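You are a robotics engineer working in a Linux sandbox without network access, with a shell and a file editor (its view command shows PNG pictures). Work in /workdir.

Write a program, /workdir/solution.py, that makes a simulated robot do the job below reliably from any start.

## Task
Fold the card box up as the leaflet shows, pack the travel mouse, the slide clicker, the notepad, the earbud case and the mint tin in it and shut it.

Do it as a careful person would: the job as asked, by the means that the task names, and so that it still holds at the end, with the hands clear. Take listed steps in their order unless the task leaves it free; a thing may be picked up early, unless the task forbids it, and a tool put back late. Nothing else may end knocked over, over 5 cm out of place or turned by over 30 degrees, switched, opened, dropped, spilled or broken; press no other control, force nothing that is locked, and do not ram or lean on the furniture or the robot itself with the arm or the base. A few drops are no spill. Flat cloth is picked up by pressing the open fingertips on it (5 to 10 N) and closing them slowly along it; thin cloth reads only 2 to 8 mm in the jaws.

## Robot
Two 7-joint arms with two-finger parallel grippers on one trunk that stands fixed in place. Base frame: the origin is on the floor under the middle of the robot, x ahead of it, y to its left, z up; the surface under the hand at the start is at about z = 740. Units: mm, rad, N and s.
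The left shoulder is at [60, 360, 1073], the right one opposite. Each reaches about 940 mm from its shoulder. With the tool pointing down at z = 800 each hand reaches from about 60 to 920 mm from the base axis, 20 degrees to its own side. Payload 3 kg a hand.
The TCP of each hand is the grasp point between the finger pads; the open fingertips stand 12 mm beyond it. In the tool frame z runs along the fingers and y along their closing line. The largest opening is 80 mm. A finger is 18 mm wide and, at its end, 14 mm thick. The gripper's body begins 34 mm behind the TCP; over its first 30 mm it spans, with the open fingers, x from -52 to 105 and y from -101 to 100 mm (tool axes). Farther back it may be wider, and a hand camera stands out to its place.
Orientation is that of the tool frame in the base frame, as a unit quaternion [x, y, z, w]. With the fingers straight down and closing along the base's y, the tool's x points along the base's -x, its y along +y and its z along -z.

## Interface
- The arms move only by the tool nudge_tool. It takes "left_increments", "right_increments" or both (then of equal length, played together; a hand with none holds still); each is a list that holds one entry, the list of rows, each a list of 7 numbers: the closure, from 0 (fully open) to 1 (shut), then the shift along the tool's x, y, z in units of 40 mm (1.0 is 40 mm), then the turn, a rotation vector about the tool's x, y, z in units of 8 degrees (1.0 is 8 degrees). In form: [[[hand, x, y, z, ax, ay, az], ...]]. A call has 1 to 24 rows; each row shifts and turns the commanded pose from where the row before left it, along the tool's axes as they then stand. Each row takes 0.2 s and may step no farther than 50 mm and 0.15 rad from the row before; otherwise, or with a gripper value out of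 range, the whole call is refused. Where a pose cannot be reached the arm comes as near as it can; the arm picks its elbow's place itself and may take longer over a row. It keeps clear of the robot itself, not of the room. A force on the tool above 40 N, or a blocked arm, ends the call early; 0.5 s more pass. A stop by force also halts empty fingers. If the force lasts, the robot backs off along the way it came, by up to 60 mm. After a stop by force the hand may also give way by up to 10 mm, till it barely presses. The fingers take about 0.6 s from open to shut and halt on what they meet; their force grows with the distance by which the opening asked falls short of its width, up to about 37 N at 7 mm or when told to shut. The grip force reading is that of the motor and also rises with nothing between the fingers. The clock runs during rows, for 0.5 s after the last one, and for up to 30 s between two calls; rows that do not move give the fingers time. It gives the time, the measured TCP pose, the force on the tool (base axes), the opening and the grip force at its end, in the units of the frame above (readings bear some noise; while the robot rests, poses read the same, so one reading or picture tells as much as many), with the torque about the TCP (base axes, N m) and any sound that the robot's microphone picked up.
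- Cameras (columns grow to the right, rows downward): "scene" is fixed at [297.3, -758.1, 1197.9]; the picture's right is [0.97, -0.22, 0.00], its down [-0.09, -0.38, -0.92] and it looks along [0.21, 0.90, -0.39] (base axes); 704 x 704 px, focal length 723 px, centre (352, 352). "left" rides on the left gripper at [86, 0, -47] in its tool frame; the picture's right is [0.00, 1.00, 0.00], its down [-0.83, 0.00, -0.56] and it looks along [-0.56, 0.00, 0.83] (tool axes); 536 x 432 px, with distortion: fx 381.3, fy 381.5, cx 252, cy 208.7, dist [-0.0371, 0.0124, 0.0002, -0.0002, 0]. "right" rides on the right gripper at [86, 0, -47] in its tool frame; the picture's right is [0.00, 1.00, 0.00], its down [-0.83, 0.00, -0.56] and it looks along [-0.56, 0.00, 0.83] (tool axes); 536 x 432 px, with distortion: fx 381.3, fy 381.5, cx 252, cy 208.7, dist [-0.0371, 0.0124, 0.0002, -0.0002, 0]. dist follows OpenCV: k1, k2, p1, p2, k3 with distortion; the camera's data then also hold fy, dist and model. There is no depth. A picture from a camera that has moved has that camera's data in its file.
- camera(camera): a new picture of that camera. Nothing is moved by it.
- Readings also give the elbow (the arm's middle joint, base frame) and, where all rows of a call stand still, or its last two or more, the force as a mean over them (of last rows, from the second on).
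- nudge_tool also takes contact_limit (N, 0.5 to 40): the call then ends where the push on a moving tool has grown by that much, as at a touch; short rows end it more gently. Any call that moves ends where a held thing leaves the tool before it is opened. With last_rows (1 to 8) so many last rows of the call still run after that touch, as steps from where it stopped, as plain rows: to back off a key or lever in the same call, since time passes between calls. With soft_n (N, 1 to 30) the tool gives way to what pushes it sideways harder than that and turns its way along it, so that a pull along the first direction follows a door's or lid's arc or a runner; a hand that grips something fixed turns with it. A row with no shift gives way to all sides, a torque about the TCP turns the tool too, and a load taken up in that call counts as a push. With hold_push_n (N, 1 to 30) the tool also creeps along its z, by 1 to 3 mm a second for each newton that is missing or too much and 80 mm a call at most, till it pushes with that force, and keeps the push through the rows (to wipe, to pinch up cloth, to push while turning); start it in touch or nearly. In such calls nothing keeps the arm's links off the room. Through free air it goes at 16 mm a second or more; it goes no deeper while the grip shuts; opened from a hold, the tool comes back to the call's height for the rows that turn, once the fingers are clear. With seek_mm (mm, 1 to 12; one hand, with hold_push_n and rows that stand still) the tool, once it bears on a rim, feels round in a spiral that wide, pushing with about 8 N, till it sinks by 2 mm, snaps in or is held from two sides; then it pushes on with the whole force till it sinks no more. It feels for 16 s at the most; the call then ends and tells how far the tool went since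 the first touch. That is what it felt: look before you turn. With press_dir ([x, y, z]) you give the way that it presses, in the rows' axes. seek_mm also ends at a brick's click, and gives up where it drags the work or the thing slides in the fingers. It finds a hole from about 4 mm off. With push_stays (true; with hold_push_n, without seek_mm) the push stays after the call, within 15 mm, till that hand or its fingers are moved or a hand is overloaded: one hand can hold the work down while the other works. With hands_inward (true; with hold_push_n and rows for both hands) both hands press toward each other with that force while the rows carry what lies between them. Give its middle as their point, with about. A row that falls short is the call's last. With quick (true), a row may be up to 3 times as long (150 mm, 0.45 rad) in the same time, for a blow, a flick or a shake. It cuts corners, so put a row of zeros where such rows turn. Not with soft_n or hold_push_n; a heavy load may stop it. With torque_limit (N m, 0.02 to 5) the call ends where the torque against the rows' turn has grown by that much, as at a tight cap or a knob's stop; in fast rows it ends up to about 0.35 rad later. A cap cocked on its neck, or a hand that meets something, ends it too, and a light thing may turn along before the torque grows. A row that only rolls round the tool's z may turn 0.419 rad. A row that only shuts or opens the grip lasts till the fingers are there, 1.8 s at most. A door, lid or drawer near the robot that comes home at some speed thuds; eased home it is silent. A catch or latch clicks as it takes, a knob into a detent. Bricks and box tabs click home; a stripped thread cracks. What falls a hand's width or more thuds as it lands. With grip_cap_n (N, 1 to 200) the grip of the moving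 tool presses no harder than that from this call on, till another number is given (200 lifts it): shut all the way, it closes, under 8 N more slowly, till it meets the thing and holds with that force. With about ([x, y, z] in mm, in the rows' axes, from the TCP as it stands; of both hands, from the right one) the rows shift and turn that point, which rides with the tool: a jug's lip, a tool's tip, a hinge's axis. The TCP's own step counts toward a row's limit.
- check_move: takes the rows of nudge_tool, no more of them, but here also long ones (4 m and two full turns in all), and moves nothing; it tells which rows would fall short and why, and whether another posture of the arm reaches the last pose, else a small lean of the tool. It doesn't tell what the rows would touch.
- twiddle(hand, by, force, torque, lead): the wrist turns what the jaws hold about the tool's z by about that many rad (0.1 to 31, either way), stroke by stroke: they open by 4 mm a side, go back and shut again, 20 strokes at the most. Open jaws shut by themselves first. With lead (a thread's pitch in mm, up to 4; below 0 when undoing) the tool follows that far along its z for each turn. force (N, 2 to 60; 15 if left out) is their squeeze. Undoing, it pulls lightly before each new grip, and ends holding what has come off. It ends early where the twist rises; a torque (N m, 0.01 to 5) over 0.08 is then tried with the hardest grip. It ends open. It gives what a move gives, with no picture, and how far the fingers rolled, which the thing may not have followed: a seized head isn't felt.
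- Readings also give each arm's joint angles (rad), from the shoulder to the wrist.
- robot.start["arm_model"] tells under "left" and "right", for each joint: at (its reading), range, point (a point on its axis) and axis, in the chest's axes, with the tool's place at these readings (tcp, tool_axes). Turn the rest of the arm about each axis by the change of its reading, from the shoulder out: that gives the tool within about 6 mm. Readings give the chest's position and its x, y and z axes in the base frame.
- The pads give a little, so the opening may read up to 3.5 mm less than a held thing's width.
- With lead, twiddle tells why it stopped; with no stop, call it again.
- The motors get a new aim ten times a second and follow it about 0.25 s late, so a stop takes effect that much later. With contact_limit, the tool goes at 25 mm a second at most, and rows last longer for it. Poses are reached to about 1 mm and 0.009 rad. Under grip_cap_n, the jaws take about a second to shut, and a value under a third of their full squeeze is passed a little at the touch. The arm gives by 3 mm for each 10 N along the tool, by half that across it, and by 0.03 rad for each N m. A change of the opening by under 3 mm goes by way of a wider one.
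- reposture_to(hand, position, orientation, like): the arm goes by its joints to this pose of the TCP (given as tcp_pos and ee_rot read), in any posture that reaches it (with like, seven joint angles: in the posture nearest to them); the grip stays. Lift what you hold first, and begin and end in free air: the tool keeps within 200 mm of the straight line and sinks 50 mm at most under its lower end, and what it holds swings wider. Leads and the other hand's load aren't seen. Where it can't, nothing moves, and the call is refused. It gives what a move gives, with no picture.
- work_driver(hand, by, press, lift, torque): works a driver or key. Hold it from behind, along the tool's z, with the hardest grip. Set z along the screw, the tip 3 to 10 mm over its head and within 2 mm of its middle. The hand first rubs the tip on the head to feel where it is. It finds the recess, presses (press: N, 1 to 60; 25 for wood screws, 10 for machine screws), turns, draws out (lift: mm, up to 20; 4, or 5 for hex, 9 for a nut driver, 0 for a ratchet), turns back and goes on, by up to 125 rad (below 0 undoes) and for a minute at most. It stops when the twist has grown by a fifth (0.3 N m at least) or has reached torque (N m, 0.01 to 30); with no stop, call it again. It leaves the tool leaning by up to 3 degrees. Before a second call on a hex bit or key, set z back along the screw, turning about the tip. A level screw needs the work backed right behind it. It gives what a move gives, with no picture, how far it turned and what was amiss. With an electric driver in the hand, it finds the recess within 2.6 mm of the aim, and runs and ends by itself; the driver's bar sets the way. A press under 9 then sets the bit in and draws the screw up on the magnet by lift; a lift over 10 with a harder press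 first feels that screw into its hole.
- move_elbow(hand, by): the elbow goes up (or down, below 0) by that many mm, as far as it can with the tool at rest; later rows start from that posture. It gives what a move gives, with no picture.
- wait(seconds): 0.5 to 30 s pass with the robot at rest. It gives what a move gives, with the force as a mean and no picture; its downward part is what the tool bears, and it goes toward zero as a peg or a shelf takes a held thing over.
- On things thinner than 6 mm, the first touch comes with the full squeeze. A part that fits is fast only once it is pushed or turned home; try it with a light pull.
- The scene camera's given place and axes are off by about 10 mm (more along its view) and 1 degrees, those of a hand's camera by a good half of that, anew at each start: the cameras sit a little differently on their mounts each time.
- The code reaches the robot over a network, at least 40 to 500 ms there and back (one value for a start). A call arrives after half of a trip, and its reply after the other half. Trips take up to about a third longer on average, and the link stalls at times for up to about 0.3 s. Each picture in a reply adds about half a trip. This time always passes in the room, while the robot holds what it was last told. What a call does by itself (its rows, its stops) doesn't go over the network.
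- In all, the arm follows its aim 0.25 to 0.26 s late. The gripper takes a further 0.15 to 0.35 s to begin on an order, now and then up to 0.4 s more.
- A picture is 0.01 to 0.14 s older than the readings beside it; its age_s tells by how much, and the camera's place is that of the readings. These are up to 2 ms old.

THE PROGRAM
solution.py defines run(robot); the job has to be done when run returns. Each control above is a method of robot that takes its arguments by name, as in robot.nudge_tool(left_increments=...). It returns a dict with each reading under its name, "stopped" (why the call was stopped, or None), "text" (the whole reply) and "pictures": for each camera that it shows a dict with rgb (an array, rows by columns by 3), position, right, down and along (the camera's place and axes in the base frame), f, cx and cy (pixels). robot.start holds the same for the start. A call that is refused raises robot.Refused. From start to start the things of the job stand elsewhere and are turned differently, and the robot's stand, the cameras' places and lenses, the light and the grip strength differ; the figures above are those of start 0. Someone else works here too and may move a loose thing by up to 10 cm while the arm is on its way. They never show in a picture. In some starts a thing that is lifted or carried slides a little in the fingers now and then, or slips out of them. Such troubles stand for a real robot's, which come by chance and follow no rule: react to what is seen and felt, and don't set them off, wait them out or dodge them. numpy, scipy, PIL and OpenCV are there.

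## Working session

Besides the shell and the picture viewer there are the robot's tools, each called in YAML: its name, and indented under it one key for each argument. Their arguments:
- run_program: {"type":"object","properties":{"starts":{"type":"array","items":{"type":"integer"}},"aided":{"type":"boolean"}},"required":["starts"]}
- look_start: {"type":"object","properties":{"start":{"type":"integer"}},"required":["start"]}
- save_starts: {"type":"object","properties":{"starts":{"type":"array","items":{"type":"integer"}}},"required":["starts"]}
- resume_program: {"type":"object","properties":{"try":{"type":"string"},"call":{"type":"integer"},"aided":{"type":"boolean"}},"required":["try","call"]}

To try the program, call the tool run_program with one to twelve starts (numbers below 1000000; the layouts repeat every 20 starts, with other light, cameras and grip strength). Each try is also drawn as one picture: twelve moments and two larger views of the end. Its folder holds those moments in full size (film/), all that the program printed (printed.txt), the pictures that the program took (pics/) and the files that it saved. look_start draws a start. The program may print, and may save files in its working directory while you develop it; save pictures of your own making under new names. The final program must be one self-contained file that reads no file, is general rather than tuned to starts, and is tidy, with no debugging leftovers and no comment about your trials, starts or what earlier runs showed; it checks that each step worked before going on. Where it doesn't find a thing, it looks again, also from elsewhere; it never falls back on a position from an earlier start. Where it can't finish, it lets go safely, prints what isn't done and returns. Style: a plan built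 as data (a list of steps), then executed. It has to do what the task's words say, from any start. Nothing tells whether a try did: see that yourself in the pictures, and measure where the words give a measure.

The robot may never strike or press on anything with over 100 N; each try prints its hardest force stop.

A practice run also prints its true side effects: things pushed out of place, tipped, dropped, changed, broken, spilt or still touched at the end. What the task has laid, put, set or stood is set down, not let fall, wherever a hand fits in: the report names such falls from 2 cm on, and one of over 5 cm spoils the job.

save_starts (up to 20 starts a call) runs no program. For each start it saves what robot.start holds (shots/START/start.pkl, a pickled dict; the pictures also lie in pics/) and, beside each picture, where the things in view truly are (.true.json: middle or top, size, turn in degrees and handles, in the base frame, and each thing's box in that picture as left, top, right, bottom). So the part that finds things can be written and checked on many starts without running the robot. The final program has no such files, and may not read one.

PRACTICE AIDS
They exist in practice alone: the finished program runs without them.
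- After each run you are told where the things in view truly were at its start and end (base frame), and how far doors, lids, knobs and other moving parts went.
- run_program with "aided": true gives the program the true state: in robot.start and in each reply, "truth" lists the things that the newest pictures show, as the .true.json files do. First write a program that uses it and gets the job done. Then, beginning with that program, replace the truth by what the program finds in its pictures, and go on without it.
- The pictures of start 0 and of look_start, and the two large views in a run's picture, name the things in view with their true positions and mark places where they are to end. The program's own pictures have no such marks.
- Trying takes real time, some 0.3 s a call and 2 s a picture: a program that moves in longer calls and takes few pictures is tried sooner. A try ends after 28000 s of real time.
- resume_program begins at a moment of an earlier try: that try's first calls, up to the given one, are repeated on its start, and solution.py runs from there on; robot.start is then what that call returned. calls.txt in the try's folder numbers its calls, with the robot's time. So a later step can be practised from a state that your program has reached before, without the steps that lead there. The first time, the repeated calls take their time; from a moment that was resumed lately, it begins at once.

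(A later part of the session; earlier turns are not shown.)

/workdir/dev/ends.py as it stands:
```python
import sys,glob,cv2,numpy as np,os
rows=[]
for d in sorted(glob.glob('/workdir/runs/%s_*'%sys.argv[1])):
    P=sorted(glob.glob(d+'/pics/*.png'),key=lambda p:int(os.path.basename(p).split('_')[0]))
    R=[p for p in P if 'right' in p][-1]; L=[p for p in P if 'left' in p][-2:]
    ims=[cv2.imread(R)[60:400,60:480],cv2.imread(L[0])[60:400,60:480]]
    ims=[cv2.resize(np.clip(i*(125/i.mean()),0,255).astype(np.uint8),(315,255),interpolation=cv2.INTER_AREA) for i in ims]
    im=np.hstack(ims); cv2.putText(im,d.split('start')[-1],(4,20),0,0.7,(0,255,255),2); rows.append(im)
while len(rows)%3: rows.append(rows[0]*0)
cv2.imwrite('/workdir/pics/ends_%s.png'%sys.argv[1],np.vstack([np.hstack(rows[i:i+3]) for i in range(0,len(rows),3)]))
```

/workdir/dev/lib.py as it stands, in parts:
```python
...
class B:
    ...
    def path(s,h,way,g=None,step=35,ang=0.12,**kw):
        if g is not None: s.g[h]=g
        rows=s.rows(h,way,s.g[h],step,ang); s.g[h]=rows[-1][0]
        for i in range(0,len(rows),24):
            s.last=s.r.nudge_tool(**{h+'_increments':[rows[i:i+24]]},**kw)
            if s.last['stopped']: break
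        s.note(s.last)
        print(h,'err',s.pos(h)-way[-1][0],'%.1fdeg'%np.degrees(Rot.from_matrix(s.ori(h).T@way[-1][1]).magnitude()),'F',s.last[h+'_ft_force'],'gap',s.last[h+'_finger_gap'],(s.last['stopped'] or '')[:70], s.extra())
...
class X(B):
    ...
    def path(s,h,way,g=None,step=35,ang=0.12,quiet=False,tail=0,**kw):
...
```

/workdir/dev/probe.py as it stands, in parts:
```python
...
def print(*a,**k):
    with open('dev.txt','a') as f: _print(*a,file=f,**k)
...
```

run_program:
  starts: [142,143,145,146,147,149,150,151,5155,20017,333001,777778]

```text
start 142: the program ran to its end; ended at 1334 s after 663 calls; force stops 0; side effects: none; picture: runs/108_start142/film.png
truly, at the start (base frame, mm): card box middle [589.0, 266.0, 741.0], turned -25.0 degrees; travel mouse middle [456.0, -19.0, 754.0], turned 1.0 degrees; card box inside top [590.0, 268.0, 743.0], turned -25.0 degrees; slide clicker middle [491.0, -183.0, 749.0], turned 109.0 degrees; notepad middle [629.0, -151.0, 750.0], turned -101.0 degrees; earbud case middle [726.0, -125.0, 751.0], turned -173.0 degrees; mint tin middle [665.0, -5.0, 749.0], turned 152.0 degrees; black bag roll middle [600.0, -275.0, 822.0], turned -90.0 degrees; green bag roll middle [695.0, -275.0, 822.0], turned -90.0 degrees; blue bag roll middle [505.0, -275.0, 822.0], turned -90.0 degrees; card box front wall middle [544.0, 170.0, 741.0], turned to -0.0 degrees (shut 90.0, open 0.0); card box wall top middle [532.0, 145.0, 741.0], turned to -0.0 degrees (shut 90.0, open 0.0); card box left front ear middle [434.0, 220.0, 741.0], turned to -0.0 degrees (shut 90.0, open 0.0); card box inner wall middle [521.0, 120.0, 741.0], turned to -0.0 degrees (shut 90.0, open 0.0); card box left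 side middle [479.0, 317.0, 741.0], turned to 0.0 degrees (shut 90.0, open 0.0); card box right front ear middle [653.0, 118.0, 741.0], turned to -0.0 degrees (shut 90.0, open 0.0)
truly, at the end (base frame, mm): card box middle [511.0, 171.0, 741.0], turned -1.0 degrees; blue bag roll middle [505.0, -275.0, 822.0], turned -90.0 degrees; black bag roll middle [600.0, -275.0, 822.0], turned -90.0 degrees; rod middle [600.0, -363.0, 760.0], turned -90.0 degrees; rod middle [600.0, -403.0, 760.0], turned -90.0 degrees; green bag roll middle [695.0, -275.0, 822.0], turned -90.0 degrees; rod rest middle [600.0, -405.0, 751.0], turned 0.0 degrees; card box left back ear middle [442.0, 250.0, 766.0], turned to 89.4 degrees (shut 90.0, open 0.0); rod middle [600.0, -443.0, 760.0], turned -90.0 degrees; card box back wall middle [512.0, 253.0, 766.0], turned to 87.4 degrees (shut 90.0, open 0.0); card box lid middle [511.0, 178.0, 790.0], turned to 92.6 degrees (shut 90.0, open 0.0); card box left lid wing middle [418.0, 176.0, 772.0], turned to 89.1 degrees (shut 90.0, open 0.0); card box left side middle [414.0, 172.0, 766.0], turned to 89.2 degrees (shut 90.0, open 0.0); card box wall top middle [510.0, 92.0, 791.0], turned to 88.2 degrees (shut 90.0, open 0.0); card box front wall middle [509.0, 89.0, 766.0], turned to 89.5 degrees (shut 90.0, open 0.0)
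truly, parts that move: card box front wall turns from 90 (shut) to 0 (open) degrees: -0 at the start, -2.1 to 90.6 on the way, 89.5 at the end; card box wall top turns from 90 (shut) to 0 (open) degrees: -0 at the start, -0 to 88.2 on the way, 88.2 at the end; card box left front ear turns from 90 (shut) to 0 (open) degrees: -0 at the start, -26.5 to 150 on the way, 89.6 at the end; card box inner wall turns from 90 (shut) to 0 (open) degrees: -0 at the start, -0 to 124.1 on the way, 92.3 at the end; card box left side turns from 90 (shut) to 0 (open) degrees: 0 at the start, 0 to 147.5 on the way, 89.2 at the end; card box right front ear turns from 90 (shut) to 0 (open) degrees: -0 at the start, -22.5 to 149.5 on the way, 89.6 at the end; card box right side turns from 90 (shut) to 0 (open) degrees: 0 at the start, 0 to 146.1 on the way, 89.2 at the end; card box left back ear turns from 90 (shut) to 0 (open) degrees: 0 at the start, -10.4 to 149.4 on the way, 89.4 at the end
raise the near side: the near side is not between the fingers
set the near side square: the near side stands at only 63 degrees
raise the far side: the far side is not between the fingers
The box is packed and shut.

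start 143: the program ran to its end; ended at 1256 s after 605 calls; force stops 0; side effects: none; picture: runs/108_start143/film.png
truly, at the start (base frame, mm): card box middle [519.0, 117.0, 741.0], turned 23.0 degrees; travel mouse middle [457.0, -170.0, 754.0], turned -70.0 degrees; card box inside top [519.0, 119.0, 743.0], turned 23.0 degrees; slide clicker middle [628.0, -242.0, 749.0], turned 111.0 degrees; notepad middle [514.0, -264.0, 750.0], turned 79.0 degrees; earbud case middle [683.0, -331.0, 751.0], turned -70.0 degrees; mint tin middle [629.0, -140.0, 749.0], turned 54.0 degrees; black bag roll middle [550.0, -425.0, 822.0], turned -90.0 degrees; blue bag roll middle [455.0, -425.0, 822.0], turned -90.0 degrees; green bag roll middle [645.0, -425.0, 822.0], turned -90.0 degrees; card box right side middle [631.0, 164.0, 741.0], turned to 0.0 degrees (shut 90.0, open 0.0); card box front wall middle [561.0, 19.0, 741.0], turned to -0.0 degrees (shut 90.0, open 0.0); card box right front ear middle [673.0, 66.0, 741.0], turned to -0.0 degrees (shut 90.0, open 0.0); card box wall top middle [572.0, -6.0, 741.0], turned to 0.0 degrees (shut 90.0, open 0.0); card box back wall middle [478.0, 215.0, 741.0], turned to -0.0 degrees (shut 90.0, open 0.0); card box right back ear middle [589.0, 262.0, 741.0], turned to 0.0 degrees (shut 90.0, open 0.0)
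truly, at the end (base frame, mm): card box middle [461.0, 31.0, 741.0], turned 0.0 degrees; blue bag roll middle [455.0, -425.0, 822.0], turned -90.0 degrees; black bag roll middle [550.0, -425.0, 822.0], turned -90.0 degrees; card box wall top middle [461.0, -48.0, 791.0], turned to 89.1 degrees (shut 90.0, open 0.0); card box front wall middle [461.0, -51.0, 766.0], turned to 89.5 degrees (shut 90.0, open 0.0); card box lid flap middle [461.0, -40.0, 772.0], turned to 86.2 degrees (shut 90.0, open 0.0); card box inner wall middle [461.0, -44.0, 767.0], turned to 91.4 degrees (shut 90.0, open 0.0); green bag roll middle [645.0, -425.0, 822.0], turned -90.0 degrees; card box lid middle [461.0, 38.0, 791.0], turned to 92.0 degrees (shut 90.0, open 0.0); rod middle [550.0, -514.0, 760.0], turned -90.0 degrees; card box left lid wing middle [369.0, 35.0, 772.0], turned to 88.0 degrees (shut 90.0, open 0.0); card box left side middle [365.0, 32.0, 766.0], turned to 89.2 degrees (shut 90.0, open 0.0); rod middle [550.0, -554.0, 760.0], turned -90.0 degrees; rod rest middle [550.0, -555.0, 751.0], turned 0.0 degrees; card box right side middle [558.0, 30.0, 766.0], turned to 89.2 degrees (shut 90.0, open 0.0); rod middle [550.0, -594.0, 760.0], turned -90.0 degrees
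truly, parts that move: card box right side turns from 90 (shut) to 0 (open) degrees: 0 at the start, 0 to 145.1 on the way, 89.2 at the end; card box front wall turns from 90 (shut) to 0 (open) degrees: -0 at the start, -1.6 to 92.9 on the way, 89.5 at the end; card box right front ear turns from 90 (shut) to 0 (open) degrees: -0 at the start, -19.8 to 148.4 on the way, 89.6 at the end; card box wall top turns from 90 (shut) to 0 (open) degrees: 0 at the start, -0.2 to 89.1 on the way, 89.1 at the end; card box back wall turns from 90 (shut) to 0 (open) degrees: -0 at the start, -1.2 to 90.5 on the way, 87.3 at the end; card box right back ear turns from 90 (shut) to 0 (open) degrees: 0 at the start, -20.1 to 148.2 on the way, 89.4 at the end; card box inner wall turns from 90 (shut) to 0 (open) degrees: 0 at the start, 0 to 122 on the way, 91.4 at the end; card box left side turns from 90 (shut) to 0 (open) degrees: 0 at the start, 0 to 143.4 on the way, 89.2 at the end
raise the far side: the far side is not between the fingers
raise the far side: the far side is not between the fingers
The box is packed and shut.

start 145: the program ran to its end; ended at 1517 s after 655 calls; force stops 1, the hardest at 40 N; side effects: none; picture: runs/108_start145/film.png
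truly, at the start (base frame, mm): card box middle [403.0, 244.0, 741.0], turned 1.0 degrees; travel mouse middle [349.0, -58.0, 754.0], turned -131.0 degrees; card box inside top [403.0, 246.0, 743.0], turned 1.0 degrees; slide clicker middle [423.0, -198.0, 749.0], turned -30.0 degrees; notepad middle [573.0, -110.0, 750.0], turned 119.0 degrees; earbud case middle [481.0, -22.0, 751.0], turned -95.0 degrees; mint tin middle [587.0, -233.0, 749.0], turned -98.0 degrees; green bag roll middle [545.0, -325.0, 822.0], turned -90.0 degrees; black bag roll middle [450.0, -325.0, 822.0], turned -90.0 degrees; box leaflet middle [723.0, 274.0, 873.0], turned -94.0 degrees; card box right side middle [524.0, 246.0, 741.0], turned to 0.0 degrees (shut 90.0, open 0.0); blue bag roll middle [355.0, -325.0, 822.0], turned -90.0 degrees; card box right front ear middle [526.0, 139.0, 741.0], turned to -0.0 degrees (shut 90.0, open 0.0); card box right back ear middle [522.0, 352.0, 741.0], turned to 0.0 degrees (shut 90.0, open 0.0); card box front wall middle [405.0, 138.0, 741.0], turned to -0.0 degrees (shut 90.0, open 0.0); card box back wall middle [401.0, 351.0, 741.0], turned to -0.0 degrees (shut 90.0, open 0.0)
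truly, at the end (base frame, mm): card box middle [399.0, 147.0, 741.0], turned 0.0 degrees; blue bag roll middle [355.0, -325.0, 822.0], turned -90.0 degrees; black bag roll middle [450.0, -325.0, 822.0], turned -90.0 degrees; green bag roll middle [545.0, -325.0, 822.0], turned -90.0 degrees; rod middle [450.0, -414.0, 760.0], turned -90.0 degrees; rod middle [450.0, -454.0, 760.0], turned -90.0 degrees; rod rest middle [450.0, -455.0, 751.0], turned 0.0 degrees; rod middle [450.0, -494.0, 760.0], turned -90.0 degrees; card box back wall middle [398.0, 229.0, 766.0], turned to 87.4 degrees (shut 90.0, open 0.0); card box wall top middle [399.0, 68.0, 791.0], turned to 87.8 degrees (shut 90.0, open 0.0); card box inner wall middle [399.0, 71.0, 767.0], turned to 92.7 degrees (shut 90.0, open 0.0); card box lid middle [399.0, 154.0, 791.0], turned to 92.0 degrees (shut 90.0, open 0.0); box leaflet middle [725.0, 274.0, 873.0], turned -93.0 degrees
truly, parts that move: card box right side turns from 90 (shut) to 0 (open) degrees: 0 at the start, 0 to 147.2 on the way, 89.2 at the end; card box right front ear turns from 90 (shut) to 0 (open) degrees: -0 at the start, -25.6 to 148.3 on the way, 89.6 at the end; card box right back ear turns from 90 (shut) to 0 (open) degrees: 0 at the start, -26 to 148.6 on the way, 89.4 at the end; card box front wall turns from 90 (shut) to 0 (open) degrees: -0 at the start, -0.2 to 91 on the way, 89.5 at the end; card box back wall turns from 90 (shut) to 0 (open) degrees: -0 at the start, -1.9 to 90.5 on the way, 87.4 at the end; card box left side turns from 90 (shut) to 0 (open) degrees: 0 at the start, 0 to 148.1 on the way, 89.1 at the end; card box left back ear turns from 90 (shut) to 0 (open) degrees: 0 at the start, -11.4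 to 147.3 on the way, 89.4 at the end; card box left lid wing turns from 90 (shut) to 0 (open) degrees: 0 at the start, 0 to 150.9 on the way, 88.7 at the end
raise the near side: the near side is not between the fingers
pack the travel mouse: the travel mouse has slipped from the jaws
The box is packed and shut.

start 146: the program ran to its end; ended at 1350 s after 671 calls; force stops 0; side effects: none; picture: runs/108_start146/film.png
truly, at the start (base frame, mm): card box middle [469.0, 188.0, 741.0], turned -5.0 degrees; travel mouse middle [541.0, -193.0, 754.0], turned 93.0 degrees; card box inside top [470.0, 190.0, 743.0], turned -5.0 degrees; slide clicker middle [371.0, -218.0, 749.0], turned 165.0 degrees; notepad middle [664.0, -99.0, 750.0], turned -86.0 degrees; earbud case middle [319.0, -42.0, 751.0], turned 59.0 degrees; mint tin middle [422.0, -87.0, 749.0], turned 124.0 degrees; green bag roll middle [545.0, -325.0, 822.0], turned -90.0 degrees; black bag roll middle [450.0, -325.0, 822.0], turned -90.0 degrees; card box front wall middle [461.0, 82.0, 741.0], turned to -0.0 degrees (shut 90.0, open 0.0); card box wall top middle [458.0, 54.0, 741.0], turned to -0.0 degrees (shut 90.0, open 0.0); card box right side middle [590.0, 178.0, 741.0], turned to 0.0 degrees (shut 90.0, open 0.0); card box right front ear middle [581.0, 71.0, 741.0], turned to -0.0 degrees (shut 90.0, open 0.0); box leaflet middle [714.0, 194.0, 873.0], turned -93.0 degrees; card box inner wall middle [456.0, 27.0, 741.0], turned to -0.0 degrees (shut 90.0, open 0.0); blue bag roll middle [355.0, -325.0, 822.0], turned -90.0 degrees
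truly, at the end (base frame, mm): card box middle [398.0, 134.0, 741.0], turned 0.0 degrees; black bag roll middle [450.0, -325.0, 822.0], turned -90.0 degrees; blue bag roll middle [355.0, -325.0, 822.0], turned -90.0 degrees; green bag roll middle [545.0, -325.0, 822.0], turned -90.0 degrees; rod middle [450.0, -414.0, 760.0], turned -90.0 degrees; rod middle [450.0, -454.0, 760.0], turned -90.0 degrees; rod rest middle [450.0, -455.0, 751.0], turned 0.0 degrees; rod middle [450.0, -494.0, 760.0], turned -90.0 degrees; card box back wall middle [398.0, 217.0, 766.0], turned to 87.4 degrees (shut 90.0, open 0.0); card box wall top middle [398.0, 56.0, 791.0], turned to 88.4 degrees (shut 90.0, open 0.0); card box inner wall middle [398.0, 59.0, 767.0], turned to 92.1 degrees (shut 90.0, open 0.0); card box lid middle [398.0, 141.0, 791.0], turned to 92.3 degrees (shut 90.0, open 0.0)
truly, parts that move: card box front wall turns from 90 (shut) to 0 (open) degrees: -0 at the start, -1 to 90.8 on the way, 89.5 at the end; card box wall top turns from 90 (shut) to 0 (open) degrees: -0 at the start, -0.1 to 88.4 on the way, 88.4 at the end; card box right side turns from 90 (shut) to 0 (open) degrees: 0 at the start, 0 to 147.8 on the way, 89.2 at the end; card box right front ear turns from 90 (shut) to 0 (open) degrees: -0 at the start, -27.4 to 148.9 on the way, 89.6 at the end; card box inner wall turns from 90 (shut) to 0 (open) degrees: -0 at the start, -0 to 123.5 on the way, 92.1 at the end; card box back wall turns from 90 (shut) to 0 (open) degrees: -0 at the start, -2.4 to 90.5 on the way, 87.4 at the end; card box left side turns from 90 (shut) to 0 (open) degrees: 0 at the start, 0 to 147.3 on the way, 89.1 at the end; card box left front ear turns from 90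 (shut) to 0 (open) degrees: -0 at the start, -25.8 to 150 on the way, 89.6 at the end
set the near wing square: the near wing stands at only 87 degrees
pack the mint tin: the mint tin has slipped from the jaws
The box is packed and shut.

start 147: the program ran to its end; ended at 1328 s after 548 calls; force stops 0; side effects: none; picture: runs/108_start147/film.png
truly, at the start (base frame, mm): card box middle [496.0, 174.0, 741.0], turned -17.0 degrees; travel mouse middle [425.0, -165.0, 754.0], turned -122.0 degrees; card box inside top [497.0, 175.0, 743.0], turned -17.0 degrees; slide clicker middle [592.0, -202.0, 749.0], turned 170.0 degrees; notepad middle [673.0, -107.0, 750.0], turned 51.0 degrees; earbud case middle [539.0, -107.0, 751.0], turned -174.0 degrees; mint tin middle [678.0, -190.0, 749.0], turned -159.0 degrees; blue bag roll middle [455.0, -375.0, 822.0], turned -90.0 degrees; black bag roll middle [550.0, -375.0, 822.0], turned -90.0 degrees; card box right side middle [612.0, 138.0, 741.0], turned to 0.0 degrees (shut 90.0, open 0.0); card box right back ear middle [643.0, 239.0, 741.0], turned to 0.0 degrees (shut 90.0, open 0.0); card box back wall middle [528.0, 275.0, 741.0], turned to -0.0 degrees (shut 90.0, open 0.0); green bag roll middle [645.0, -375.0, 822.0], turned -90.0 degrees; box leaflet middle [816.0, 189.0, 873.0], turned -95.0 degrees; card box right front ear middle [580.0, 35.0, 741.0], turned to -0.0 degrees (shut 90.0, open 0.0); card box front wall middle [465.0, 72.0, 741.0], turned to -0.0 degrees (shut 90.0, open 0.0)
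truly, at the end (base frame, mm): card box middle [462.0, 68.0, 741.0], turned -2.0 degrees; blue bag roll middle [455.0, -375.0, 822.0], turned -90.0 degrees; black bag roll middle [550.0, -375.0, 822.0], turned -90.0 degrees; green bag roll middle [645.0, -375.0, 822.0], turned -90.0 degrees; card box wall top middle [459.0, -10.0, 791.0], turned to 89.0 degrees (shut 90.0, open 0.0); rod middle [550.0, -463.0, 760.0], turned -90.0 degrees; card box front wall middle [459.0, -14.0, 766.0], turned to 89.5 degrees (shut 90.0, open 0.0); card box lid flap middle [460.0, -2.0, 772.0], turned to 86.1 degrees (shut 90.0, open 0.0); card box inner wall middle [459.0, -7.0, 767.0], turned to 91.6 degrees (shut 90.0, open 0.0); rod middle [550.0, -503.0, 760.0], turned -90.0 degrees; rod rest middle [550.0, -505.0, 751.0], turned 0.0 degrees; rod middle [550.0, -543.0, 760.0], turned -90.0 degrees; card box lid middle [462.0, 75.0, 791.0], turned to 92.2 degrees (shut 90.0, open 0.0); card box left lid wing middle [369.0, 75.0, 772.0], turned to 87.7 degrees (shut 90.0, open 0.0); card box left side middle [365.0, 71.0, 766.0], turned to 89.2 degrees (shut 90.0, open 0.0); card box back wall middle [465.0, 151.0, 766.0], turned to 87.4 degrees (shut 90.0, open 0.0)
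truly, parts that move: card box right side turns from 90 (shut) to 0 (open) degrees: 0 at the start, 0 to 143.8 on the way, 89.2 at the end; card box right back ear turns from 90 (shut) to 0 (open) degrees: 0 at the start, -17.1 to 148.1 on the way, 89.4 at the end; card box back wall turns from 90 (shut) to 0 (open) degrees: -0 at the start, -1.7 to 90.5 on the way, 87.4 at the end; card box right front ear turns from 90 (shut) to 0 (open) degrees: -0 at the start, -16.8 to 148.4 on the way, 89.6 at the end; card box front wall turns from 90 (shut) to 0 (open) degrees: -0 at the start, -0.5 to 91.5 on the way, 89.5 at the end; card box wall top turns from 90 (shut) to 0 (open) degrees: -0 at the start, -0.1 to 89 on the way, 89 at the end; card box left side turns from 90 (shut) to 0 (open) degrees: 0 at the start, 0 to 147.2 on the way, 89.2 at the end; card box right lid wing turns from 90 (shut) to 0 (open) degrees: 0 at the start, 0 to 153 on the way, 89.2 at the end
The box is packed and shut.

start 149: the program ran to its end; ended at 1673 s after 739 calls; force stops 10, the hardest at 40 N; side effects: none; picture: runs/108_start149/film.png
truly, at the start (base frame, mm): card box middle [511.0, 232.0, 741.0], turned 30.0 degrees; travel mouse middle [440.0, -66.0, 754.0], turned 73.0 degrees; card box inside top [510.0, 234.0, 743.0], turned 30.0 degrees; slide clicker middle [630.0, -68.0, 749.0], turned 24.0 degrees; notepad middle [509.0, -196.0, 750.0], turned -55.0 degrees; earbud case middle [711.0, -244.0, 751.0], turned -139.0 degrees; mint tin middle [602.0, -227.0, 749.0], turned -158.0 degrees; black bag roll middle [550.0, -325.0, 822.0], turned -90.0 degrees; green bag roll middle [645.0, -325.0, 822.0], turned -90.0 degrees; blue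 bag roll middle [455.0, -325.0, 822.0], turned -90.0 degrees; rod middle [550.0, -414.0, 760.0], turned -90.0 degrees; rod middle [550.0, -454.0, 760.0], turned -90.0 degrees; rod rest middle [550.0, -455.0, 751.0], turned 0.0 degrees; box leaflet middle [816.0, 180.0, 873.0], turned -95.0 degrees; card box front wall middle [564.0, 140.0, 741.0], turned to -0.0 degrees (shut 90.0, open 0.0); card box right front ear middle [669.0, 199.0, 741.0], turned to -0.0 degrees (shut 90.0, open 0.0)
truly, at the end (base frame, mm): card box middle [461.0, 121.0, 741.0], turned 0.0 degrees; blue bag roll middle [455.0, -325.0, 822.0], turned -90.0 degrees; black bag roll middle [550.0, -325.0, 822.0], turned -90.0 degrees; green bag roll middle [645.0, -325.0, 822.0], turned -90.0 degrees; rod middle [550.0, -414.0, 760.0], turned -90.0 degrees; rod middle [550.0, -454.0, 760.0], turned -90.0 degrees; rod rest middle [550.0, -455.0, 751.0], turned 0.0 degrees; rod middle [550.0, -494.0, 760.0], turned -90.0 degrees; card box wall top middle [461.0, 43.0, 791.0], turned to 88.7 degrees (shut 90.0, open 0.0); card box back wall middle [462.0, 204.0, 766.0], turned to 87.4 degrees (shut 90.0, open 0.0); card box left back ear middle [393.0, 200.0, 766.0], turned to 89.4 degrees (shut 90.0, open 0.0); card box front wall middle [461.0, 40.0, 766.0], turned to 89.5 degrees (shut 90.0, open 0.0); card box inner wall middle [461.0, 46.0, 767.0], turned to 91.8 degrees (shut 90.0, open 0.0)
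truly, parts that move: card box front wall turns from 90 (shut) to 0 (open) degrees: -0 at the start, -0.8 to 90.7 on the way, 89.5 at the end; card box right front ear turns from 90 (shut) to 0 (open) degrees: -0 at the start, -23.8 to 148.4 on the way, 89.6 at the end; card box wall top turns from 90 (shut) to 0 (open) degrees: -0 at the start, -0.2 to 88.7 on the way, 88.7 at the end; card box right side turns from 90 (shut) to 0 (open) degrees: 0 at the start, 0 to 146.6 on the way, 89.2 at the end; card box inner wall turns from 90 (shut) to 0 (open) degrees: 0 at the start, -0.1 to 123.1 on the way, 91.8 at the end; card box left front ear turns from 90 (shut) to 0 (open) degrees: -0 at the start, -23.4 to 150.1 on the way, 89.6 at the end; card box back wall turns from 90 (shut) to 0 (open) degrees: -0 at the start, -2.6 to 90.5 on the way, 87.4 at the end; card box left side turns from 90 (shut) to 0 (open) degrees: 0 at the start, 0 to 146.4 on the way, 89.2 at the end
raise the near side: the blank does not follow the fingertips
pack the earbud case: the earbud case has slipped from the jaws
pack the mint tin: the mint tin has slipped from the jaws
The box is packed and shut.

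start 150: the program ran to its end; ended at 1280 s after 594 calls; force stops 2, the hardest at 46 N; side effects: none; picture: runs/108_start150/film.png
truly, at the start (base frame, mm): card box middle [549.0, 168.0, 741.0], turned 8.0 degrees; travel mouse middle [509.0, -123.0, 754.0], turned 71.0 degrees; card box inside top [548.0, 170.0, 743.0], turned 8.0 degrees; slide clicker middle [582.0, -250.0, 749.0], turned 136.0 degrees; notepad middle [680.0, -200.0, 750.0], turned -14.0 degrees; earbud case middle [647.0, -71.0, 751.0], turned 41.0 degrees; mint tin middle [770.0, -204.0, 749.0], turned 34.0 degrees; blue bag roll middle [505.0, -375.0, 822.0], turned -90.0 degrees; card box right side middle [668.0, 185.0, 741.0], turned to 0.0 degrees (shut 90.0, open 0.0); black bag roll middle [600.0, -375.0, 822.0], turned -90.0 degrees; card box right front ear middle [684.0, 79.0, 741.0], turned to -0.0 degrees (shut 90.0, open 0.0); card box front wall middle [564.0, 63.0, 741.0], turned to -0.0 degrees (shut 90.0, open 0.0); box leaflet middle [876.0, 134.0, 873.0], turned -86.0 degrees; card box wall top middle [568.0, 35.0, 741.0], turned to -0.0 degrees (shut 90.0, open 0.0); card box right back ear middle [653.0, 290.0, 741.0], turned to 0.0 degrees (shut 90.0, open 0.0); card box inner wall middle [572.0, 8.0, 741.0], turned to 0.0 degrees (shut 90.0, open 0.0)
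truly, at the end (base frame, mm): card box middle [508.0, 106.0, 741.0], turned 1.0 degrees; blue bag roll middle [505.0, -375.0, 822.0], turned -90.0 degrees; black bag roll middle [600.0, -375.0, 822.0], turned -90.0 degrees; green bag roll middle [695.0, -375.0, 822.0], turned -90.0 degrees; rod middle [600.0, -463.0, 760.0], turned -90.0 degrees; card box wall top middle [509.0, 28.0, 791.0], turned to 88.9 degrees (shut 90.0, open 0.0); rod middle [600.0, -503.0, 760.0], turned -90.0 degrees; card box front wall middle [509.0, 25.0, 766.0], turned to 89.5 degrees (shut 90.0, open 0.0); card box inner wall middle [509.0, 31.0, 767.0], turned to 91.6 degrees (shut 90.0, open 0.0); rod rest middle [600.0, -505.0, 751.0], turned 0.0 degrees; card box left back ear middle [438.0, 184.0, 766.0], turned to 89.4 degrees (shut 90.0, open 0.0); card box back wall middle [508.0, 189.0, 766.0], turned to 87.4 degrees (shut 90.0, open 0.0); rod middle [600.0, -543.0, 760.0], turned -90.0 degrees
truly, parts that move: card box right side turns from 90 (shut) to 0 (open) degrees: 0 at the start, 0 to 146.5 on the way, 89.3 at the end; card box right front ear turns from 90 (shut) to 0 (open) degrees: -0 at the start, -23.4 to 147.9 on the way, 89.6 at the end; card box front wall turns from 90 (shut) to 0 (open) degrees: -0 at the start, -0.3 to 97.8 on the way, 89.5 at the end; card box wall top turns from 90 (shut) to 0 (open) degrees: -0 at the start, -0.1 to 88.9 on the way, 88.9 at the end; card box right back ear turns from 90 (shut) to 0 (open) degrees: 0 at the start, -23.7 to 149 on the way, 89.4 at the end; card box inner wall turns from 90 (shut) to 0 (open) degrees: 0 at the start, 0 to 123 on the way, 91.6 at the end; card box back wall turns from 90 (shut) to 0 (open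) degrees: -0 at the start, -0.8 to 90.5 on the way, 87.4 at the end; card box left side turns from 90 (shut) to 0 (open) degrees: 0 at the start, 0 to 148.2 on the way, 89.3 at the end
set the near side square: the near side stands at only 77 degrees
The box is packed and shut.

start 151: the program ran to its end; ended at 1229 s after 585 calls; force stops 0; side effects: none; picture: runs/108_start151/film.png
truly, at the start (base frame, mm): card box middle [546.0, 91.0, 741.0], turned -22.0 degrees; travel mouse middle [514.0, -208.0, 754.0], turned 92.0 degrees; card box inside top [546.0, 93.0, 743.0], turned -22.0 degrees; slide clicker middle [704.0, -172.0, 749.0], turned 70.0 degrees; notepad middle [488.0, -303.0, 750.0], turned 145.0 degrees; earbud case middle [655.0, -278.0, 751.0], turned -31.0 degrees; mint tin middle [767.0, -359.0, 749.0], turned 153.0 degrees; blue bag roll middle [505.0, -475.0, 822.0], turned -90.0 degrees; card box front wall middle [506.0, -7.0, 741.0], turned to -0.0 degrees (shut 90.0, open 0.0); card box wall top middle [495.0, -33.0, 741.0], turned to -0.0 degrees (shut 90.0, open 0.0); card box left front ear middle [393.0, 38.0, 741.0], turned to -0.0 degrees (shut 90.0, open 0.0); card box left side middle [434.0, 137.0, 741.0], turned to 0.0 degrees (shut 90.0, open 0.0); card box inner wall middle [485.0, -58.0, 741.0], turned to -0.0 degrees (shut 90.0, open 0.0); black bag roll middle [600.0, -475.0, 822.0], turned -90.0 degrees; card box right front ear middle [617.0, -54.0, 741.0], turned to -0.0 degrees (shut 90.0, open 0.0); card box right side middle [658.0, 46.0, 741.0], turned to 0.0 degrees (shut 90.0, open 0.0)
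truly, at the end (base frame, mm): card box middle [511.0, 4.0, 741.0], turned 0.0 degrees; travel mouse middle [458.0, -17.0, 757.0], turned 180.0 degrees; blue bag roll middle [505.0, -475.0, 822.0], turned -90.0 degrees; card box wall top middle [511.0, -75.0, 791.0], turned to 88.4 degrees (shut 90.0, open 0.0); card box front wall middle [511.0, -78.0, 766.0], turned to 89.5 degrees (shut 90.0, open 0.0); card box lid flap middle [511.0, -67.0, 771.0], turned to 85.8 degrees (shut 90.0, open 0.0); card box inner wall middle [511.0, -71.0, 767.0], turned to 92.1 degrees (shut 90.0, open 0.0); black bag roll middle [600.0, -475.0, 822.0], turned -90.0 degrees; card box left lid wing middle [420.0, 8.0, 772.0], turned to 93.1 degrees (shut 90.0, open 0.0); card box left side middle [415.0, 4.0, 766.0], turned to 89.2 degrees (shut 90.0, open 0.0); card box lid middle [511.0, 11.0, 791.0], turned to 92.4 degrees (shut 90.0, open 0.0); green bag roll middle [695.0, -475.0, 822.0], turned -90.0 degrees; card box right side middle [608.0, 4.0, 766.0], turned to 89.2 degrees (shut 90.0, open 0.0); rod middle [600.0, -563.0, 760.0], turned -90.0 degrees; card box back wall middle [512.0, 87.0, 766.0], turned to 87.4 degrees (shut 90.0, open 0.0)
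truly, parts that move: card box front wall turns from 90 (shut) to 0 (open) degrees: -0 at the start, -0.6 to 90.9 on the way, 89.5 at the end; card box wall top turns from 90 (shut) to 0 (open) degrees: -0 at the start, -0.2 to 88.4 on the way, 88.4 at the end; card box left front ear turns from 90 (shut) to 0 (open) degrees: -0 at the start, -13.2 to 147.3 on the way, 89.6 at the end; card box left side turns from 90 (shut) to 0 (open) degrees: 0 at the start, 0 to 142.4 on the way, 89.2 at the end; card box inner wall turns from 90 (shut) to 0 (open) degrees: -0 at the start, -0 to 122.5 on the way, 92.1 at the end; card box right front ear turns from 90 (shut) to 0 (open) degrees: -0 at the start, -24.5 to 149.3 on the way, 89.6 at the end; card box right side turns from 90 (shut) to 0 (open) degrees: 0 at the start, 0 to 146.8 on the way, 89.2 at the end; card box back wall turns from 90 (shut) to 0 (open) degrees: -0 at the start, -1 to 90.5 on the way, 87.4 at the end
set the near wing square: the near wing stands at only 88 degrees
The box is packed and shut.

start 5155: the program ran to its end; ended at 1460 s after 635 calls; force stops 2, the hardest at 40 N; side effects: none; picture: runs/108_start5155/film.png
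truly, at the start (base frame, mm): card box middle [450.0, 193.0, 741.0], turned 10.0 degrees; travel mouse middle [331.0, -285.0, 754.0], turned 55.0 degrees; card box inside top [450.0, 195.0, 743.0], turned 10.0 degrees; slide clicker middle [513.0, -100.0, 749.0], turned -111.0 degrees; notepad middle [592.0, -241.0, 750.0], turned -42.0 degrees; earbud case middle [409.0, -185.0, 751.0], turned -113.0 degrees; mint tin middle [505.0, -188.0, 749.0], turned 70.0 degrees; green bag roll middle [545.0, -375.0, 822.0], turned -90.0 degrees; box leaflet middle [718.0, 141.0, 873.0], turned -92.0 degrees; black bag roll middle [450.0, -375.0, 822.0], turned -90.0 degrees; card box right front ear middle [588.0, 108.0, 741.0], turned to -0.0 degrees (shut 90.0, open 0.0); card box right side middle [569.0, 214.0, 741.0], turned to 0.0 degrees (shut 90.0, open 0.0); card box front wall middle [469.0, 88.0, 741.0], turned to -0.0 degrees (shut 90.0, open 0.0); card box wall top middle [474.0, 61.0, 741.0], turned to -0.0 degrees (shut 90.0, open 0.0); card box inner wall middle [478.0, 34.0, 741.0], turned to -0.0 degrees (shut 90.0, open 0.0); blue bag roll middle [355.0, -375.0, 822.0], turned -90.0 degrees
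truly, at the end (base frame, mm): card box middle [399.0, 77.0, 741.0], turned -1.0 degrees; blue bag roll middle [355.0, -375.0, 822.0], turned -90.0 degrees; black bag roll middle [450.0, -375.0, 822.0], turned -90.0 degrees; green bag roll middle [545.0, -375.0, 822.0], turned -90.0 degrees; rod middle [450.0, -464.0, 760.0], turned -90.0 degrees; card box wall top middle [398.0, -1.0, 791.0], turned to 88.2 degrees (shut 90.0, open 0.0); rod middle [450.0, -504.0, 760.0], turned -90.0 degrees; rod rest middle [450.0, -505.0, 751.0], turned 0.0 degrees; card box front wall middle [398.0, -5.0, 766.0], turned to 89.5 degrees (shut 90.0, open 0.0); card box inner wall middle [398.0, 2.0, 767.0], turned to 92.4 degrees (shut 90.0, open 0.0); rod middle [450.0, -544.0, 760.0], turned -90.0 degrees; card box lid middle [399.0, 84.0, 791.0], turned to 91.9 degrees (shut 90.0, open 0.0); card box back wall middle [400.0, 160.0, 766.0], turned to 87.4 degrees (shut 90.0, open 0.0); card box left lid wing middle [307.0, 82.0, 773.0], turned to 89.7 degrees (shut 90.0, open 0.0); card box right side middle [496.0, 76.0, 766.0], turned to 89.2 degrees (shut 90.0, open 0.0); card box left side middle [302.0, 78.0, 766.0], turned to 89.2 degrees (shut 90.0, open 0.0)
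truly, parts that move: card box right front ear turns from 90 (shut) to 0 (open) degrees: -0 at the start, -30.4 to 149.4 on the way, 89.6 at the end; card box right side turns from 90 (shut) to 0 (open) degrees: 0 at the start, 0 to 149.1 on the way, 89.2 at the end; card box front wall turns from 90 (shut) to 0 (open) degrees: -0 at the start, -0.9 to 90.6 on the way, 89.5 at the end; card box wall top turns from 90 (shut) to 0 (open) degrees: -0 at the start, -0.2 to 88.2 on the way, 88.2 at the end; card box inner wall turns from 90 (shut) to 0 (open) degrees: -0 at the start, -0 to 124.4 on the way, 92.4 at the end; card box right back ear turns from 90 (shut) to 0 (open) degrees: 0 at the start, -30.9 to 148.6 on the way, 89.4 at the end; card box back wall turns from 90 (shut) to 0 (open) degrees: -0 at the start, -1 to 90.5 on the way, 87.4 at the end; card box lid turns from 90 (shut) to 0 (open) degrees: 0 at the start, -3.5 to 92.1 on the way, 91.9 at the end
raise the far side: the far side is not between the fingers
The box is packed and shut.

start 20017: the program ran to its end; ended at 1466 s after 618 calls; force stops 1, the hardest at 40 N; side effects: none; picture: runs/108_start20017/film.png
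truly, at the start (base frame, mm): card box middle [457.0, 159.0, 741.0], turned -7.0 degrees; travel mouse middle [429.0, -83.0, 754.0], turned -99.0 degrees; card box inside top [457.0, 161.0, 743.0], turned -7.0 degrees; slide clicker middle [423.0, -185.0, 749.0], turned -140.0 degrees; notepad middle [569.0, -290.0, 750.0], turned -67.0 degrees; earbud case middle [399.0, -297.0, 751.0], turned -124.0 degrees; mint tin middle [581.0, -70.0, 749.0], turned 57.0 degrees; green bag roll middle [595.0, -375.0, 822.0], turned -90.0 degrees; black bag roll middle [500.0, -375.0, 822.0], turned -90.0 degrees; box leaflet middle [766.0, 181.0, 873.0], turned -89.0 degrees; card box right back ear middle [589.0, 250.0, 741.0], turned to 0.0 degrees (shut 90.0, open 0.0); blue bag roll middle [405.0, -375.0, 822.0], turned -90.0 degrees; card box right side middle [577.0, 145.0, 741.0], turned to 0.0 degrees (shut 90.0, open 0.0); card box back wall middle [469.0, 265.0, 741.0], turned to -0.0 degrees (shut 90.0, open 0.0); card box right lid wing middle [592.0, 356.0, 741.0], turned to 0.0 degrees (shut 90.0, open 0.0); rod middle [500.0, -464.0, 760.0], turned -90.0 degrees
truly, at the end (base frame, mm): card box middle [408.0, 103.0, 741.0], turned -1.0 degrees; blue bag roll middle [405.0, -375.0, 822.0], turned -90.0 degrees; black bag roll middle [500.0, -375.0, 822.0], turned -90.0 degrees; green bag roll middle [595.0, -375.0, 822.0], turned -90.0 degrees; rod middle [500.0, -464.0, 760.0], turned -90.0 degrees; rod middle [500.0, -504.0, 760.0], turned -90.0 degrees; card box wall top middle [407.0, 24.0, 791.0], turned to 88.7 degrees (shut 90.0, open 0.0); rod rest middle [500.0, -505.0, 751.0], turned 0.0 degrees; card box front wall middle [407.0, 21.0, 766.0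], turned to 89.5 degrees (shut 90.0, open 0.0); card box inner wall middle [407.0, 27.0, 767.0], turned to 91.8 degrees (shut 90.0, open 0.0); rod middle [500.0, -544.0, 760.0], turned -90.0 degrees; card box back wall middle [409.0, 185.0, 766.0], turned to 87.4 degrees (shut 90.0, open 0.0); card box left back ear middle [340.0, 182.0, 766.0], turned to 89.4 degrees (shut 90.0, open 0.0); card box lid middle [408.0, 110.0, 790.0], turned to 92.6 degrees (shut 90.0, open 0.0)
truly, parts that move: card box right back ear turns from 90 (shut) to 0 (open) degrees: 0 at the start, -27.8 to 147.5 on the way, 89.4 at the end; card box right side turns from 90 (shut) to 0 (open) degrees: 0 at the start, 0 to 148.2 on the way, 89.2 at the end; card box back wall turns from 90 (shut) to 0 (open) degrees: -0 at the start, -2.2 to 90.5 on the way, 87.4 at the end; card box right lid wing turns from 90 (shut) to 0 (open) degrees: 0 at the start, 0 to 153.7 on the way, 90.2 at the end; card box right front ear turns from 90 (shut) to 0 (open) degrees: -0 at the start, -27.8 to 148.3 on the way, 89.6 at the end; card box lid turns from 90 (shut) to 0 (open) degrees: 0 at the start, -3.6 to 92.7 on the way, 92.6 at the end; card box front wall turns from 90 (shut) to 0 (open) degrees: -0 at the start, -1.4 to 90.6 on the way, 89.5 at the end; card box wall top turns from 90 (shut) to 0 (open) degrees: -0 at the start, -0.2 to 88.7 on the way, 88.7 at the end
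set the near wing square: the near wing stands at only 85 degrees
The box is packed and shut.

start 333001: the program ran to its end; ended at 1396 s after 687 calls; force stops 7, the hardest at 40 N; side effects: none; picture: runs/108_start333001/film.png
truly, at the start (base frame, mm): card box middle [503.0, 71.0, 741.0], turned -2.0 degrees; travel mouse middle [437.0, -222.0, 754.0], turned 96.0 degrees; card box inside top [503.0, 72.0, 743.0], turned -2.0 degrees; slide clicker middle [481.0, -319.0, 749.0], turned -73.0 degrees; notepad middle [589.0, -280.0, 750.0], turned -7.0 degrees; earbud case middle [548.0, -168.0, 751.0], turned 71.0 degrees; mint tin middle [671.0, -349.0, 749.0], turned -72.0 degrees; black bag roll middle [500.0, -475.0, 822.0], turned -90.0 degrees; box leaflet middle [785.0, -15.0, 873.0], turned -90.0 degrees; green bag roll middle [595.0, -475.0, 822.0], turned -90.0 degrees; blue bag roll middle [405.0, -475.0, 822.0], turned -90.0 degrees; card box right side middle [624.0, 66.0, 741.0], turned to 0.0 degrees (shut 90.0, open 0.0); card box right front ear middle [620.0, -41.0, 741.0], turned to -0.0 degrees (shut 90.0, open 0.0); card box right back ear middle [628.0, 172.0, 741.0], turned to 0.0 degrees (shut 90.0, open 0.0); rod middle [500.0, -564.0, 760.0], turned -90.0 degrees; card box front wall middle [499.0, -36.0, 741.0], turned to -0.0 degrees (shut 90.0, open 0.0)
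truly, at the end (base frame, mm): card box middle [422.0, -1.0, 741.0], turned -2.0 degrees; blue bag roll middle [405.0, -475.0, 822.0], turned -90.0 degrees; card box lid flap middle [419.0, -69.0, 810.0], turned to 89.0 degrees (shut 90.0, open 0.0); card box wall top middle [419.0, -79.0, 790.0], turned to 93.5 degrees (shut 90.0, open 0.0); black bag roll middle [500.0, -475.0, 822.0], turned -90.0 degrees; card box front wall middle [419.0, -82.0, 766.0], turned to 89.4 degrees (shut 90.0, open 0.0); card box inner wall middle [419.0, -75.0, 766.0], turned to 85.7 degrees (shut 90.0, open 0.0); green bag roll middle [595.0, -475.0, 822.0], turned -90.0 degrees; card box lid middle [422.0, 10.0, 810.0], turned to 79.4 degrees (shut 90.0, open 0.0); card box left lid wing middle [330.0, 6.0, 792.0], turned to 89.1 degrees (shut 90.0, open 0.0); card box left side middle [325.0, 3.0, 766.0], turned to 89.6 degrees (shut 90.0, open 0.0); card box right side middle [518.0, -4.0, 766.0], turned to 89.6 degrees (shut 90.0, open 0.0); rod middle [500.0, -564.0, 760.0], turned -90.0 degrees; card box left back ear middle [355.0, 80.0, 766.0], turned to 89.3 degrees (shut 90.0, open 0.0); card box back wall middle [425.0, 83.0, 766.0], turned to 86.0 degrees (shut 90.0, open 0.0); rod middle [500.0, -604.0, 760.0], turned -90.0 degrees
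truly, parts that move: card box right side turns from 90 (shut) to 0 (open) degrees: 0 at the start, 0 to 147.5 on the way, 89.6 at the end; card box right front ear turns from 90 (shut) to 0 (open) degrees: -0 at the start, -26.5 to 148.6 on the way, 89.6 at the end; card box right back ear turns from 90 (shut) to 0 (open) degrees: 0 at the start, -26.8 to 147.9 on the way, 89.3 at the end; card box front wall turns from 90 (shut) to 0 (open) degrees: -0 at the start, -1.8 to 92.1 on the way, 89.4 at the end; card box wall top turns from 90 (shut) to 0 (open) degrees: -0 at the start, -0.2 to 93.5 on the way, 93.5 at the end; card box back wall turns from 90 (shut) to 0 (open) degrees: -0 at the start, -2.5 to 90.5 on the way, 86 at the end; card box inner wall turns from 90 (shut) to 0 (open) degrees: -0 at the start, -0 to 122.4 on the way, 85.7 at the end; card box right lid wing turns from 90 (shut) to 0 (open) degrees: 0 at the start, 0 to 155.8 on the way, 89.1 at the end
raise the near side: the near side is not between the fingers
pack the mint tin: the mint tin has slipped from the jaws
shut the lid: the lid stands at only 53 degrees
press the lid and the front home: stopped in row 15 (right hand): the force on the tool passed its limit at 40 N (the readings are from after the stop); the commanded pose is now the measured one
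press the lid and the front home: stopped in row 15 (right hand): the force on the tool passed its limit at 40 N (the readings are from after the stop); the commanded pose is now the measured one
press the lid and the front home: stopped in row 2 (right hand): the force on the tool passed its limit at 40 N (the readings are from after the stop); the commanded pose is now the measured one
press the lid and the front home: stopped in row 2 (right hand): the force on the tool passed its limit at 40 N (the readings are from after the stop); the commanded pose is now the measured one
press the lid and the front home: stopped in row 2 (right hand): the force on the tool passed its limit at 40 N (the readings are from after the stop); the commanded pose is now the measured one
press the lid and the front home: stopped in row 2 (right hand): the force on the tool passed its limit at 40 N (the readings are from after the stop); the commanded pose is now the measured one
press the lid and the front home: stopped in row 2 (right hand): the force on the tool passed its limit at 40 N (the readings are from after the stop); the commanded pose is now the measured one
Not done: press the lid and the front home

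start 777778: the program ran to its end; ended at 1327 s after 613 calls; force stops 1, the hardest at 40 N; side effects: none; picture: runs/108_start777778/film.png
truly, at the start (base frame, mm): card box middle [594.0, 66.0, 741.0], turned 23.0 degrees; travel mouse middle [532.0, -205.0, 754.0], turned 46.0 degrees; card box inside top [593.0, 68.0, 743.0], turned 23.0 degrees; slide clicker middle [564.0, -335.0, 749.0], turned 49.0 degrees; notepad middle [776.0, -333.0, 750.0], turned -76.0 degrees; earbud case middle [697.0, -255.0, 751.0], turned -102.0 degrees; mint tin middle [780.0, -240.0, 749.0], turned 33.0 degrees; blue bag roll middle [505.0, -475.0, 822.0], turned -90.0 degrees; black bag roll middle [600.0, -475.0, 822.0], turned -90.0 degrees; green bag roll middle [695.0, -475.0, 822.0], turned -90.0 degrees; card box back wall middle [552.0, 164.0, 741.0], turned to 0.0 degrees (shut 90.0, open 0.0); card box right side middle [705.0, 114.0, 741.0], turned to 0.0 degrees (shut 90.0, open 0.0); card box right back ear middle [664.0, 211.0, 741.0], turned to 0.0 degrees (shut 90.0, open 0.0); rod middle [600.0, -564.0, 760.0], turned -90.0 degrees; card box front wall middle [635.0, -32.0, 741.0], turned to -0.0 degrees (shut 90.0, open 0.0); box leaflet middle [879.0, 79.0, 873.0], turned -91.0 degrees
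truly, at the end (base frame, mm): card box middle [510.0, -22.0, 741.0], turned 0.0 degrees; travel mouse middle [453.0, -33.0, 757.0], turned 1.0 degrees; card box wall top middle [510.0, -101.0, 791.0], turned to 89.0 degrees (shut 90.0, open 0.0); blue bag roll middle [505.0, -475.0, 822.0], turned -90.0 degrees; card box front wall middle [510.0, -104.0, 766.0], turned to 89.5 degrees (shut 90.0, open 0.0); card box lid flap middle [510.0, -93.0, 771.0], turned to 85.8 degrees (shut 90.0, open 0.0); card box inner wall middle [510.0, -97.0, 767.0], turned to 91.5 degrees (shut 90.0, open 0.0); black bag roll middle [600.0, -475.0, 822.0], turned -90.0 degrees; card box left lid wing middle [417.0, -18.0, 772.0], turned to 88.6 degrees (shut 90.0, open 0.0); card box left side middle [413.0, -22.0, 766.0], turned to 89.2 degrees (shut 90.0, open 0.0); card box lid middle [510.0, -15.0, 791.0], turned to 92.5 degrees (shut 90.0, open 0.0); card box right side middle [606.0, -22.0, 766.0], turned to 89.2 degrees (shut 90.0, open 0.0); green bag roll middle [695.0, -475.0, 822.0], turned -90.0 degrees; card box back wall middle [510.0, 61.0, 766.0], turned to 87.4 degrees (shut 90.0, open 0.0); rod middle [600.0, -564.0, 760.0], turned -90.0 degrees
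truly, parts that move: card box back wall turns from 90 (shut) to 0 (open) degrees: 0 at the start, -2 to 90.5 on the way, 87.4 at the end; card box right side turns from 90 (shut) to 0 (open) degrees: 0 at the start, 0 to 145.9 on the way, 89.2 at the end; card box right back ear turns from 90 (shut) to 0 (open) degrees: 0 at the start, -22.3 to 148.5 on the way, 89.4 at the end; card box front wall turns from 90 (shut) to 0 (open) degrees: -0 at the start, -1.7 to 90.6 on the way, 89.5 at the end; card box left side turns from 90 (shut) to 0 (open) degrees: 0 at the start, 0 to 148.6 on the way, 89.2 at the end; card box right front ear turns from 90 (shut) to 0 (open) degrees: -0 at the start, -22 to 149.2 on the way, 89.6 at the end; card box left back ear turns from 90 (shut) to 0 (open) degrees: 0 at the start, -12.1 to 148.1 on the way, 89.4 at the end; card box wall top turns from 90 (shut) to 0 (open) degrees: 0 at the start, -0.2 to 89 on the way, 89 at the end
set the near side square: the near side stands at only 76 degrees
The box is packed and shut.
```

```bash
cd /workdir && python3 dev/ends.py 108; python3 - <<'E'
import glob,os,cv2,numpy as np
d='runs/108_start333001'
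P=sorted(glob.glob(d+'/pics/*.png'),key=lambda p:int(os.path.basename(p).split('_')[0]))
print([os.path.basename(p) for p in P[-26:]])
E
awk '{printf "%s:%s:%s ",$1,int($2),substr($4,1,3)}' runs/108_start333001/calls.txt | tr ' ' '\n' | tail -n 200 | tr '\n' ' '
```

```text
['559_left.png', '563_right.png', '565_right.png', '567_right.png', '569_right.png', '571_right.png', '573_right.png', '585_right.png', '589_left.png', '624_left.png', '629_left.png', '632_left.png', '666_left.png', '668_left.png', '677_left.png', '679_left.png', '687_left.png', '689_left.png', '700_left.png', '702_left.png', '714_left.png', '716_left.png', '727_left.png', '729_left.png', '741_left.png', '743_left.png']
488:1010:nud 489:1010:cam 490:1013:nud 491:1013:cam 492:1015:nud 493:1017:nud 494:1018:nud 495:1021:nud 496:1022:wai 497:1024:nud 498:1027:nud 499:1031:nud 500:1032:rep 501:1032:cam 502:1035:nud 503:1037:nud 504:1039:rep 505:1039:cam 506:1042:nud 507:1042:cam 508:1043:nud 509:1044:cam 510:1046:nud 511:1046:cam 512:1048:nud 513:1048:cam 514:1051:nud 515:1051:cam 516:1053:nud 517:1055:nud 518:1057:nud 519:1059:nud 520:1064:nud 521:1066:nud 522:1069:nud 523:1070:nud 524:1072:nud 525:1074:nud 526:1074:cam 527:1076:nud 528:1079:nud 529:1080:rep 530:1080:cam 531:1084:nud 532:1088:nud 533:1090:nud 534:1091:nud 535:1095:nud 536:1097:nud 537:1099:nud 538:1100:nud 539:1102:nud 540:1103:nud 541:1104:nud 542:1106:nud 543:1108:nud 544:1110:nud 545:1111:nud 546:1113:nud 547:1114:nud 548:1116:nud 549:1117:nud 550:1118:nud 551:1120:nud 552:1121:nud 553:1123:nud 554:1124:nud 555:1125:nud 556:1127:nud 557:1128:nud 558:1132:wai 559:1133:nud 560:1135:nud 561:1139:nud 562:1142:nud 563:1144:rep 564:1144:cam 565:1146:wai 566:1150:nud 567:1153:nud 568:1155:rep 569:1155:cam 570:1156:nud 571:1157:rep 572:1157:cam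 573:1161:nud 574:1165:nud 575:1167:nud 576:1169:nud 577:1173:nud 578:1175:nud 579:1176:nud 580:1178:nud 581:1179:nud 582:1180:nud 583:1182:nud 584:1184:nud 585:1186:nud 586:1187:nud 587:1189:nud 588:1190:nud 589:1192:nud 590:1193:nud 591:1194:nud 592:1196:nud 593:1197:nud 594:1199:nud 595:1200:nud 596:1202:nud 597:1203:nud 598:1205:nud 599:1208:wai 600:1210:nud 601:1211:nud 602:1216:nud 603:1218:nud 604:1221:rep 605:1221:cam 606:1225:nud 607:1225:cam 608:1228:nud 609:1232:nud 610:1234:wai 611:1236:nud 612:1239:nud 613:1242:nud 614:1243:rep 615:1243:cam 616:1248:nud 617:1248:cam 618:1251:nud 619:1255:nud 620:1257:wai 621:1258:nud 622:1262:nud 623:1265:nud 624:1266:rep 625:1266:cam 626:1271:nud 627:1271:cam 628:1274:nud 629:1278:nud 630:1279:nud 631:1281:nud 632:1282:nud 633:1284:wai 634:1286:nud 635:1289:nud 636:1292:nud 637:1294:rep 638:1294:cam 639:1299:nud 640:1299:cam 641:1302:nud 642:1306:nud 643:1307:nud 644:1308:nud 645:1309:nud 646:1311:wai 647:1313:nud 648:1316:nud 649:1319:nud 650:1320:rep 651:1320:cam 652:1325:nud 653:1325:cam 654:1328:nud 655:1332:nud 656:1333:nud 657:1334:nud 658:1335:nud 659:1337:wai 660:1339:nud 661:1342:nud 662:1345:nud 663:1346:rep 664:1346:cam 665:1351:nud 666:1351:cam 667:1354:nud 668:1358:nud 669:1359:nud 670:1360:nud 671:1361:nud 672:1363:wai 673:1365:nud 674:1368:nud 675:1372:nud 676:1374:rep 677:1374:cam 678:1378:nud 679:1378:cam 680:1381:nud 681:1385:nud 682:1386:nud 683:1387:nud 684:1388:nud 685:1390:wai 686:1392:nud 687:1395:nud 
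```

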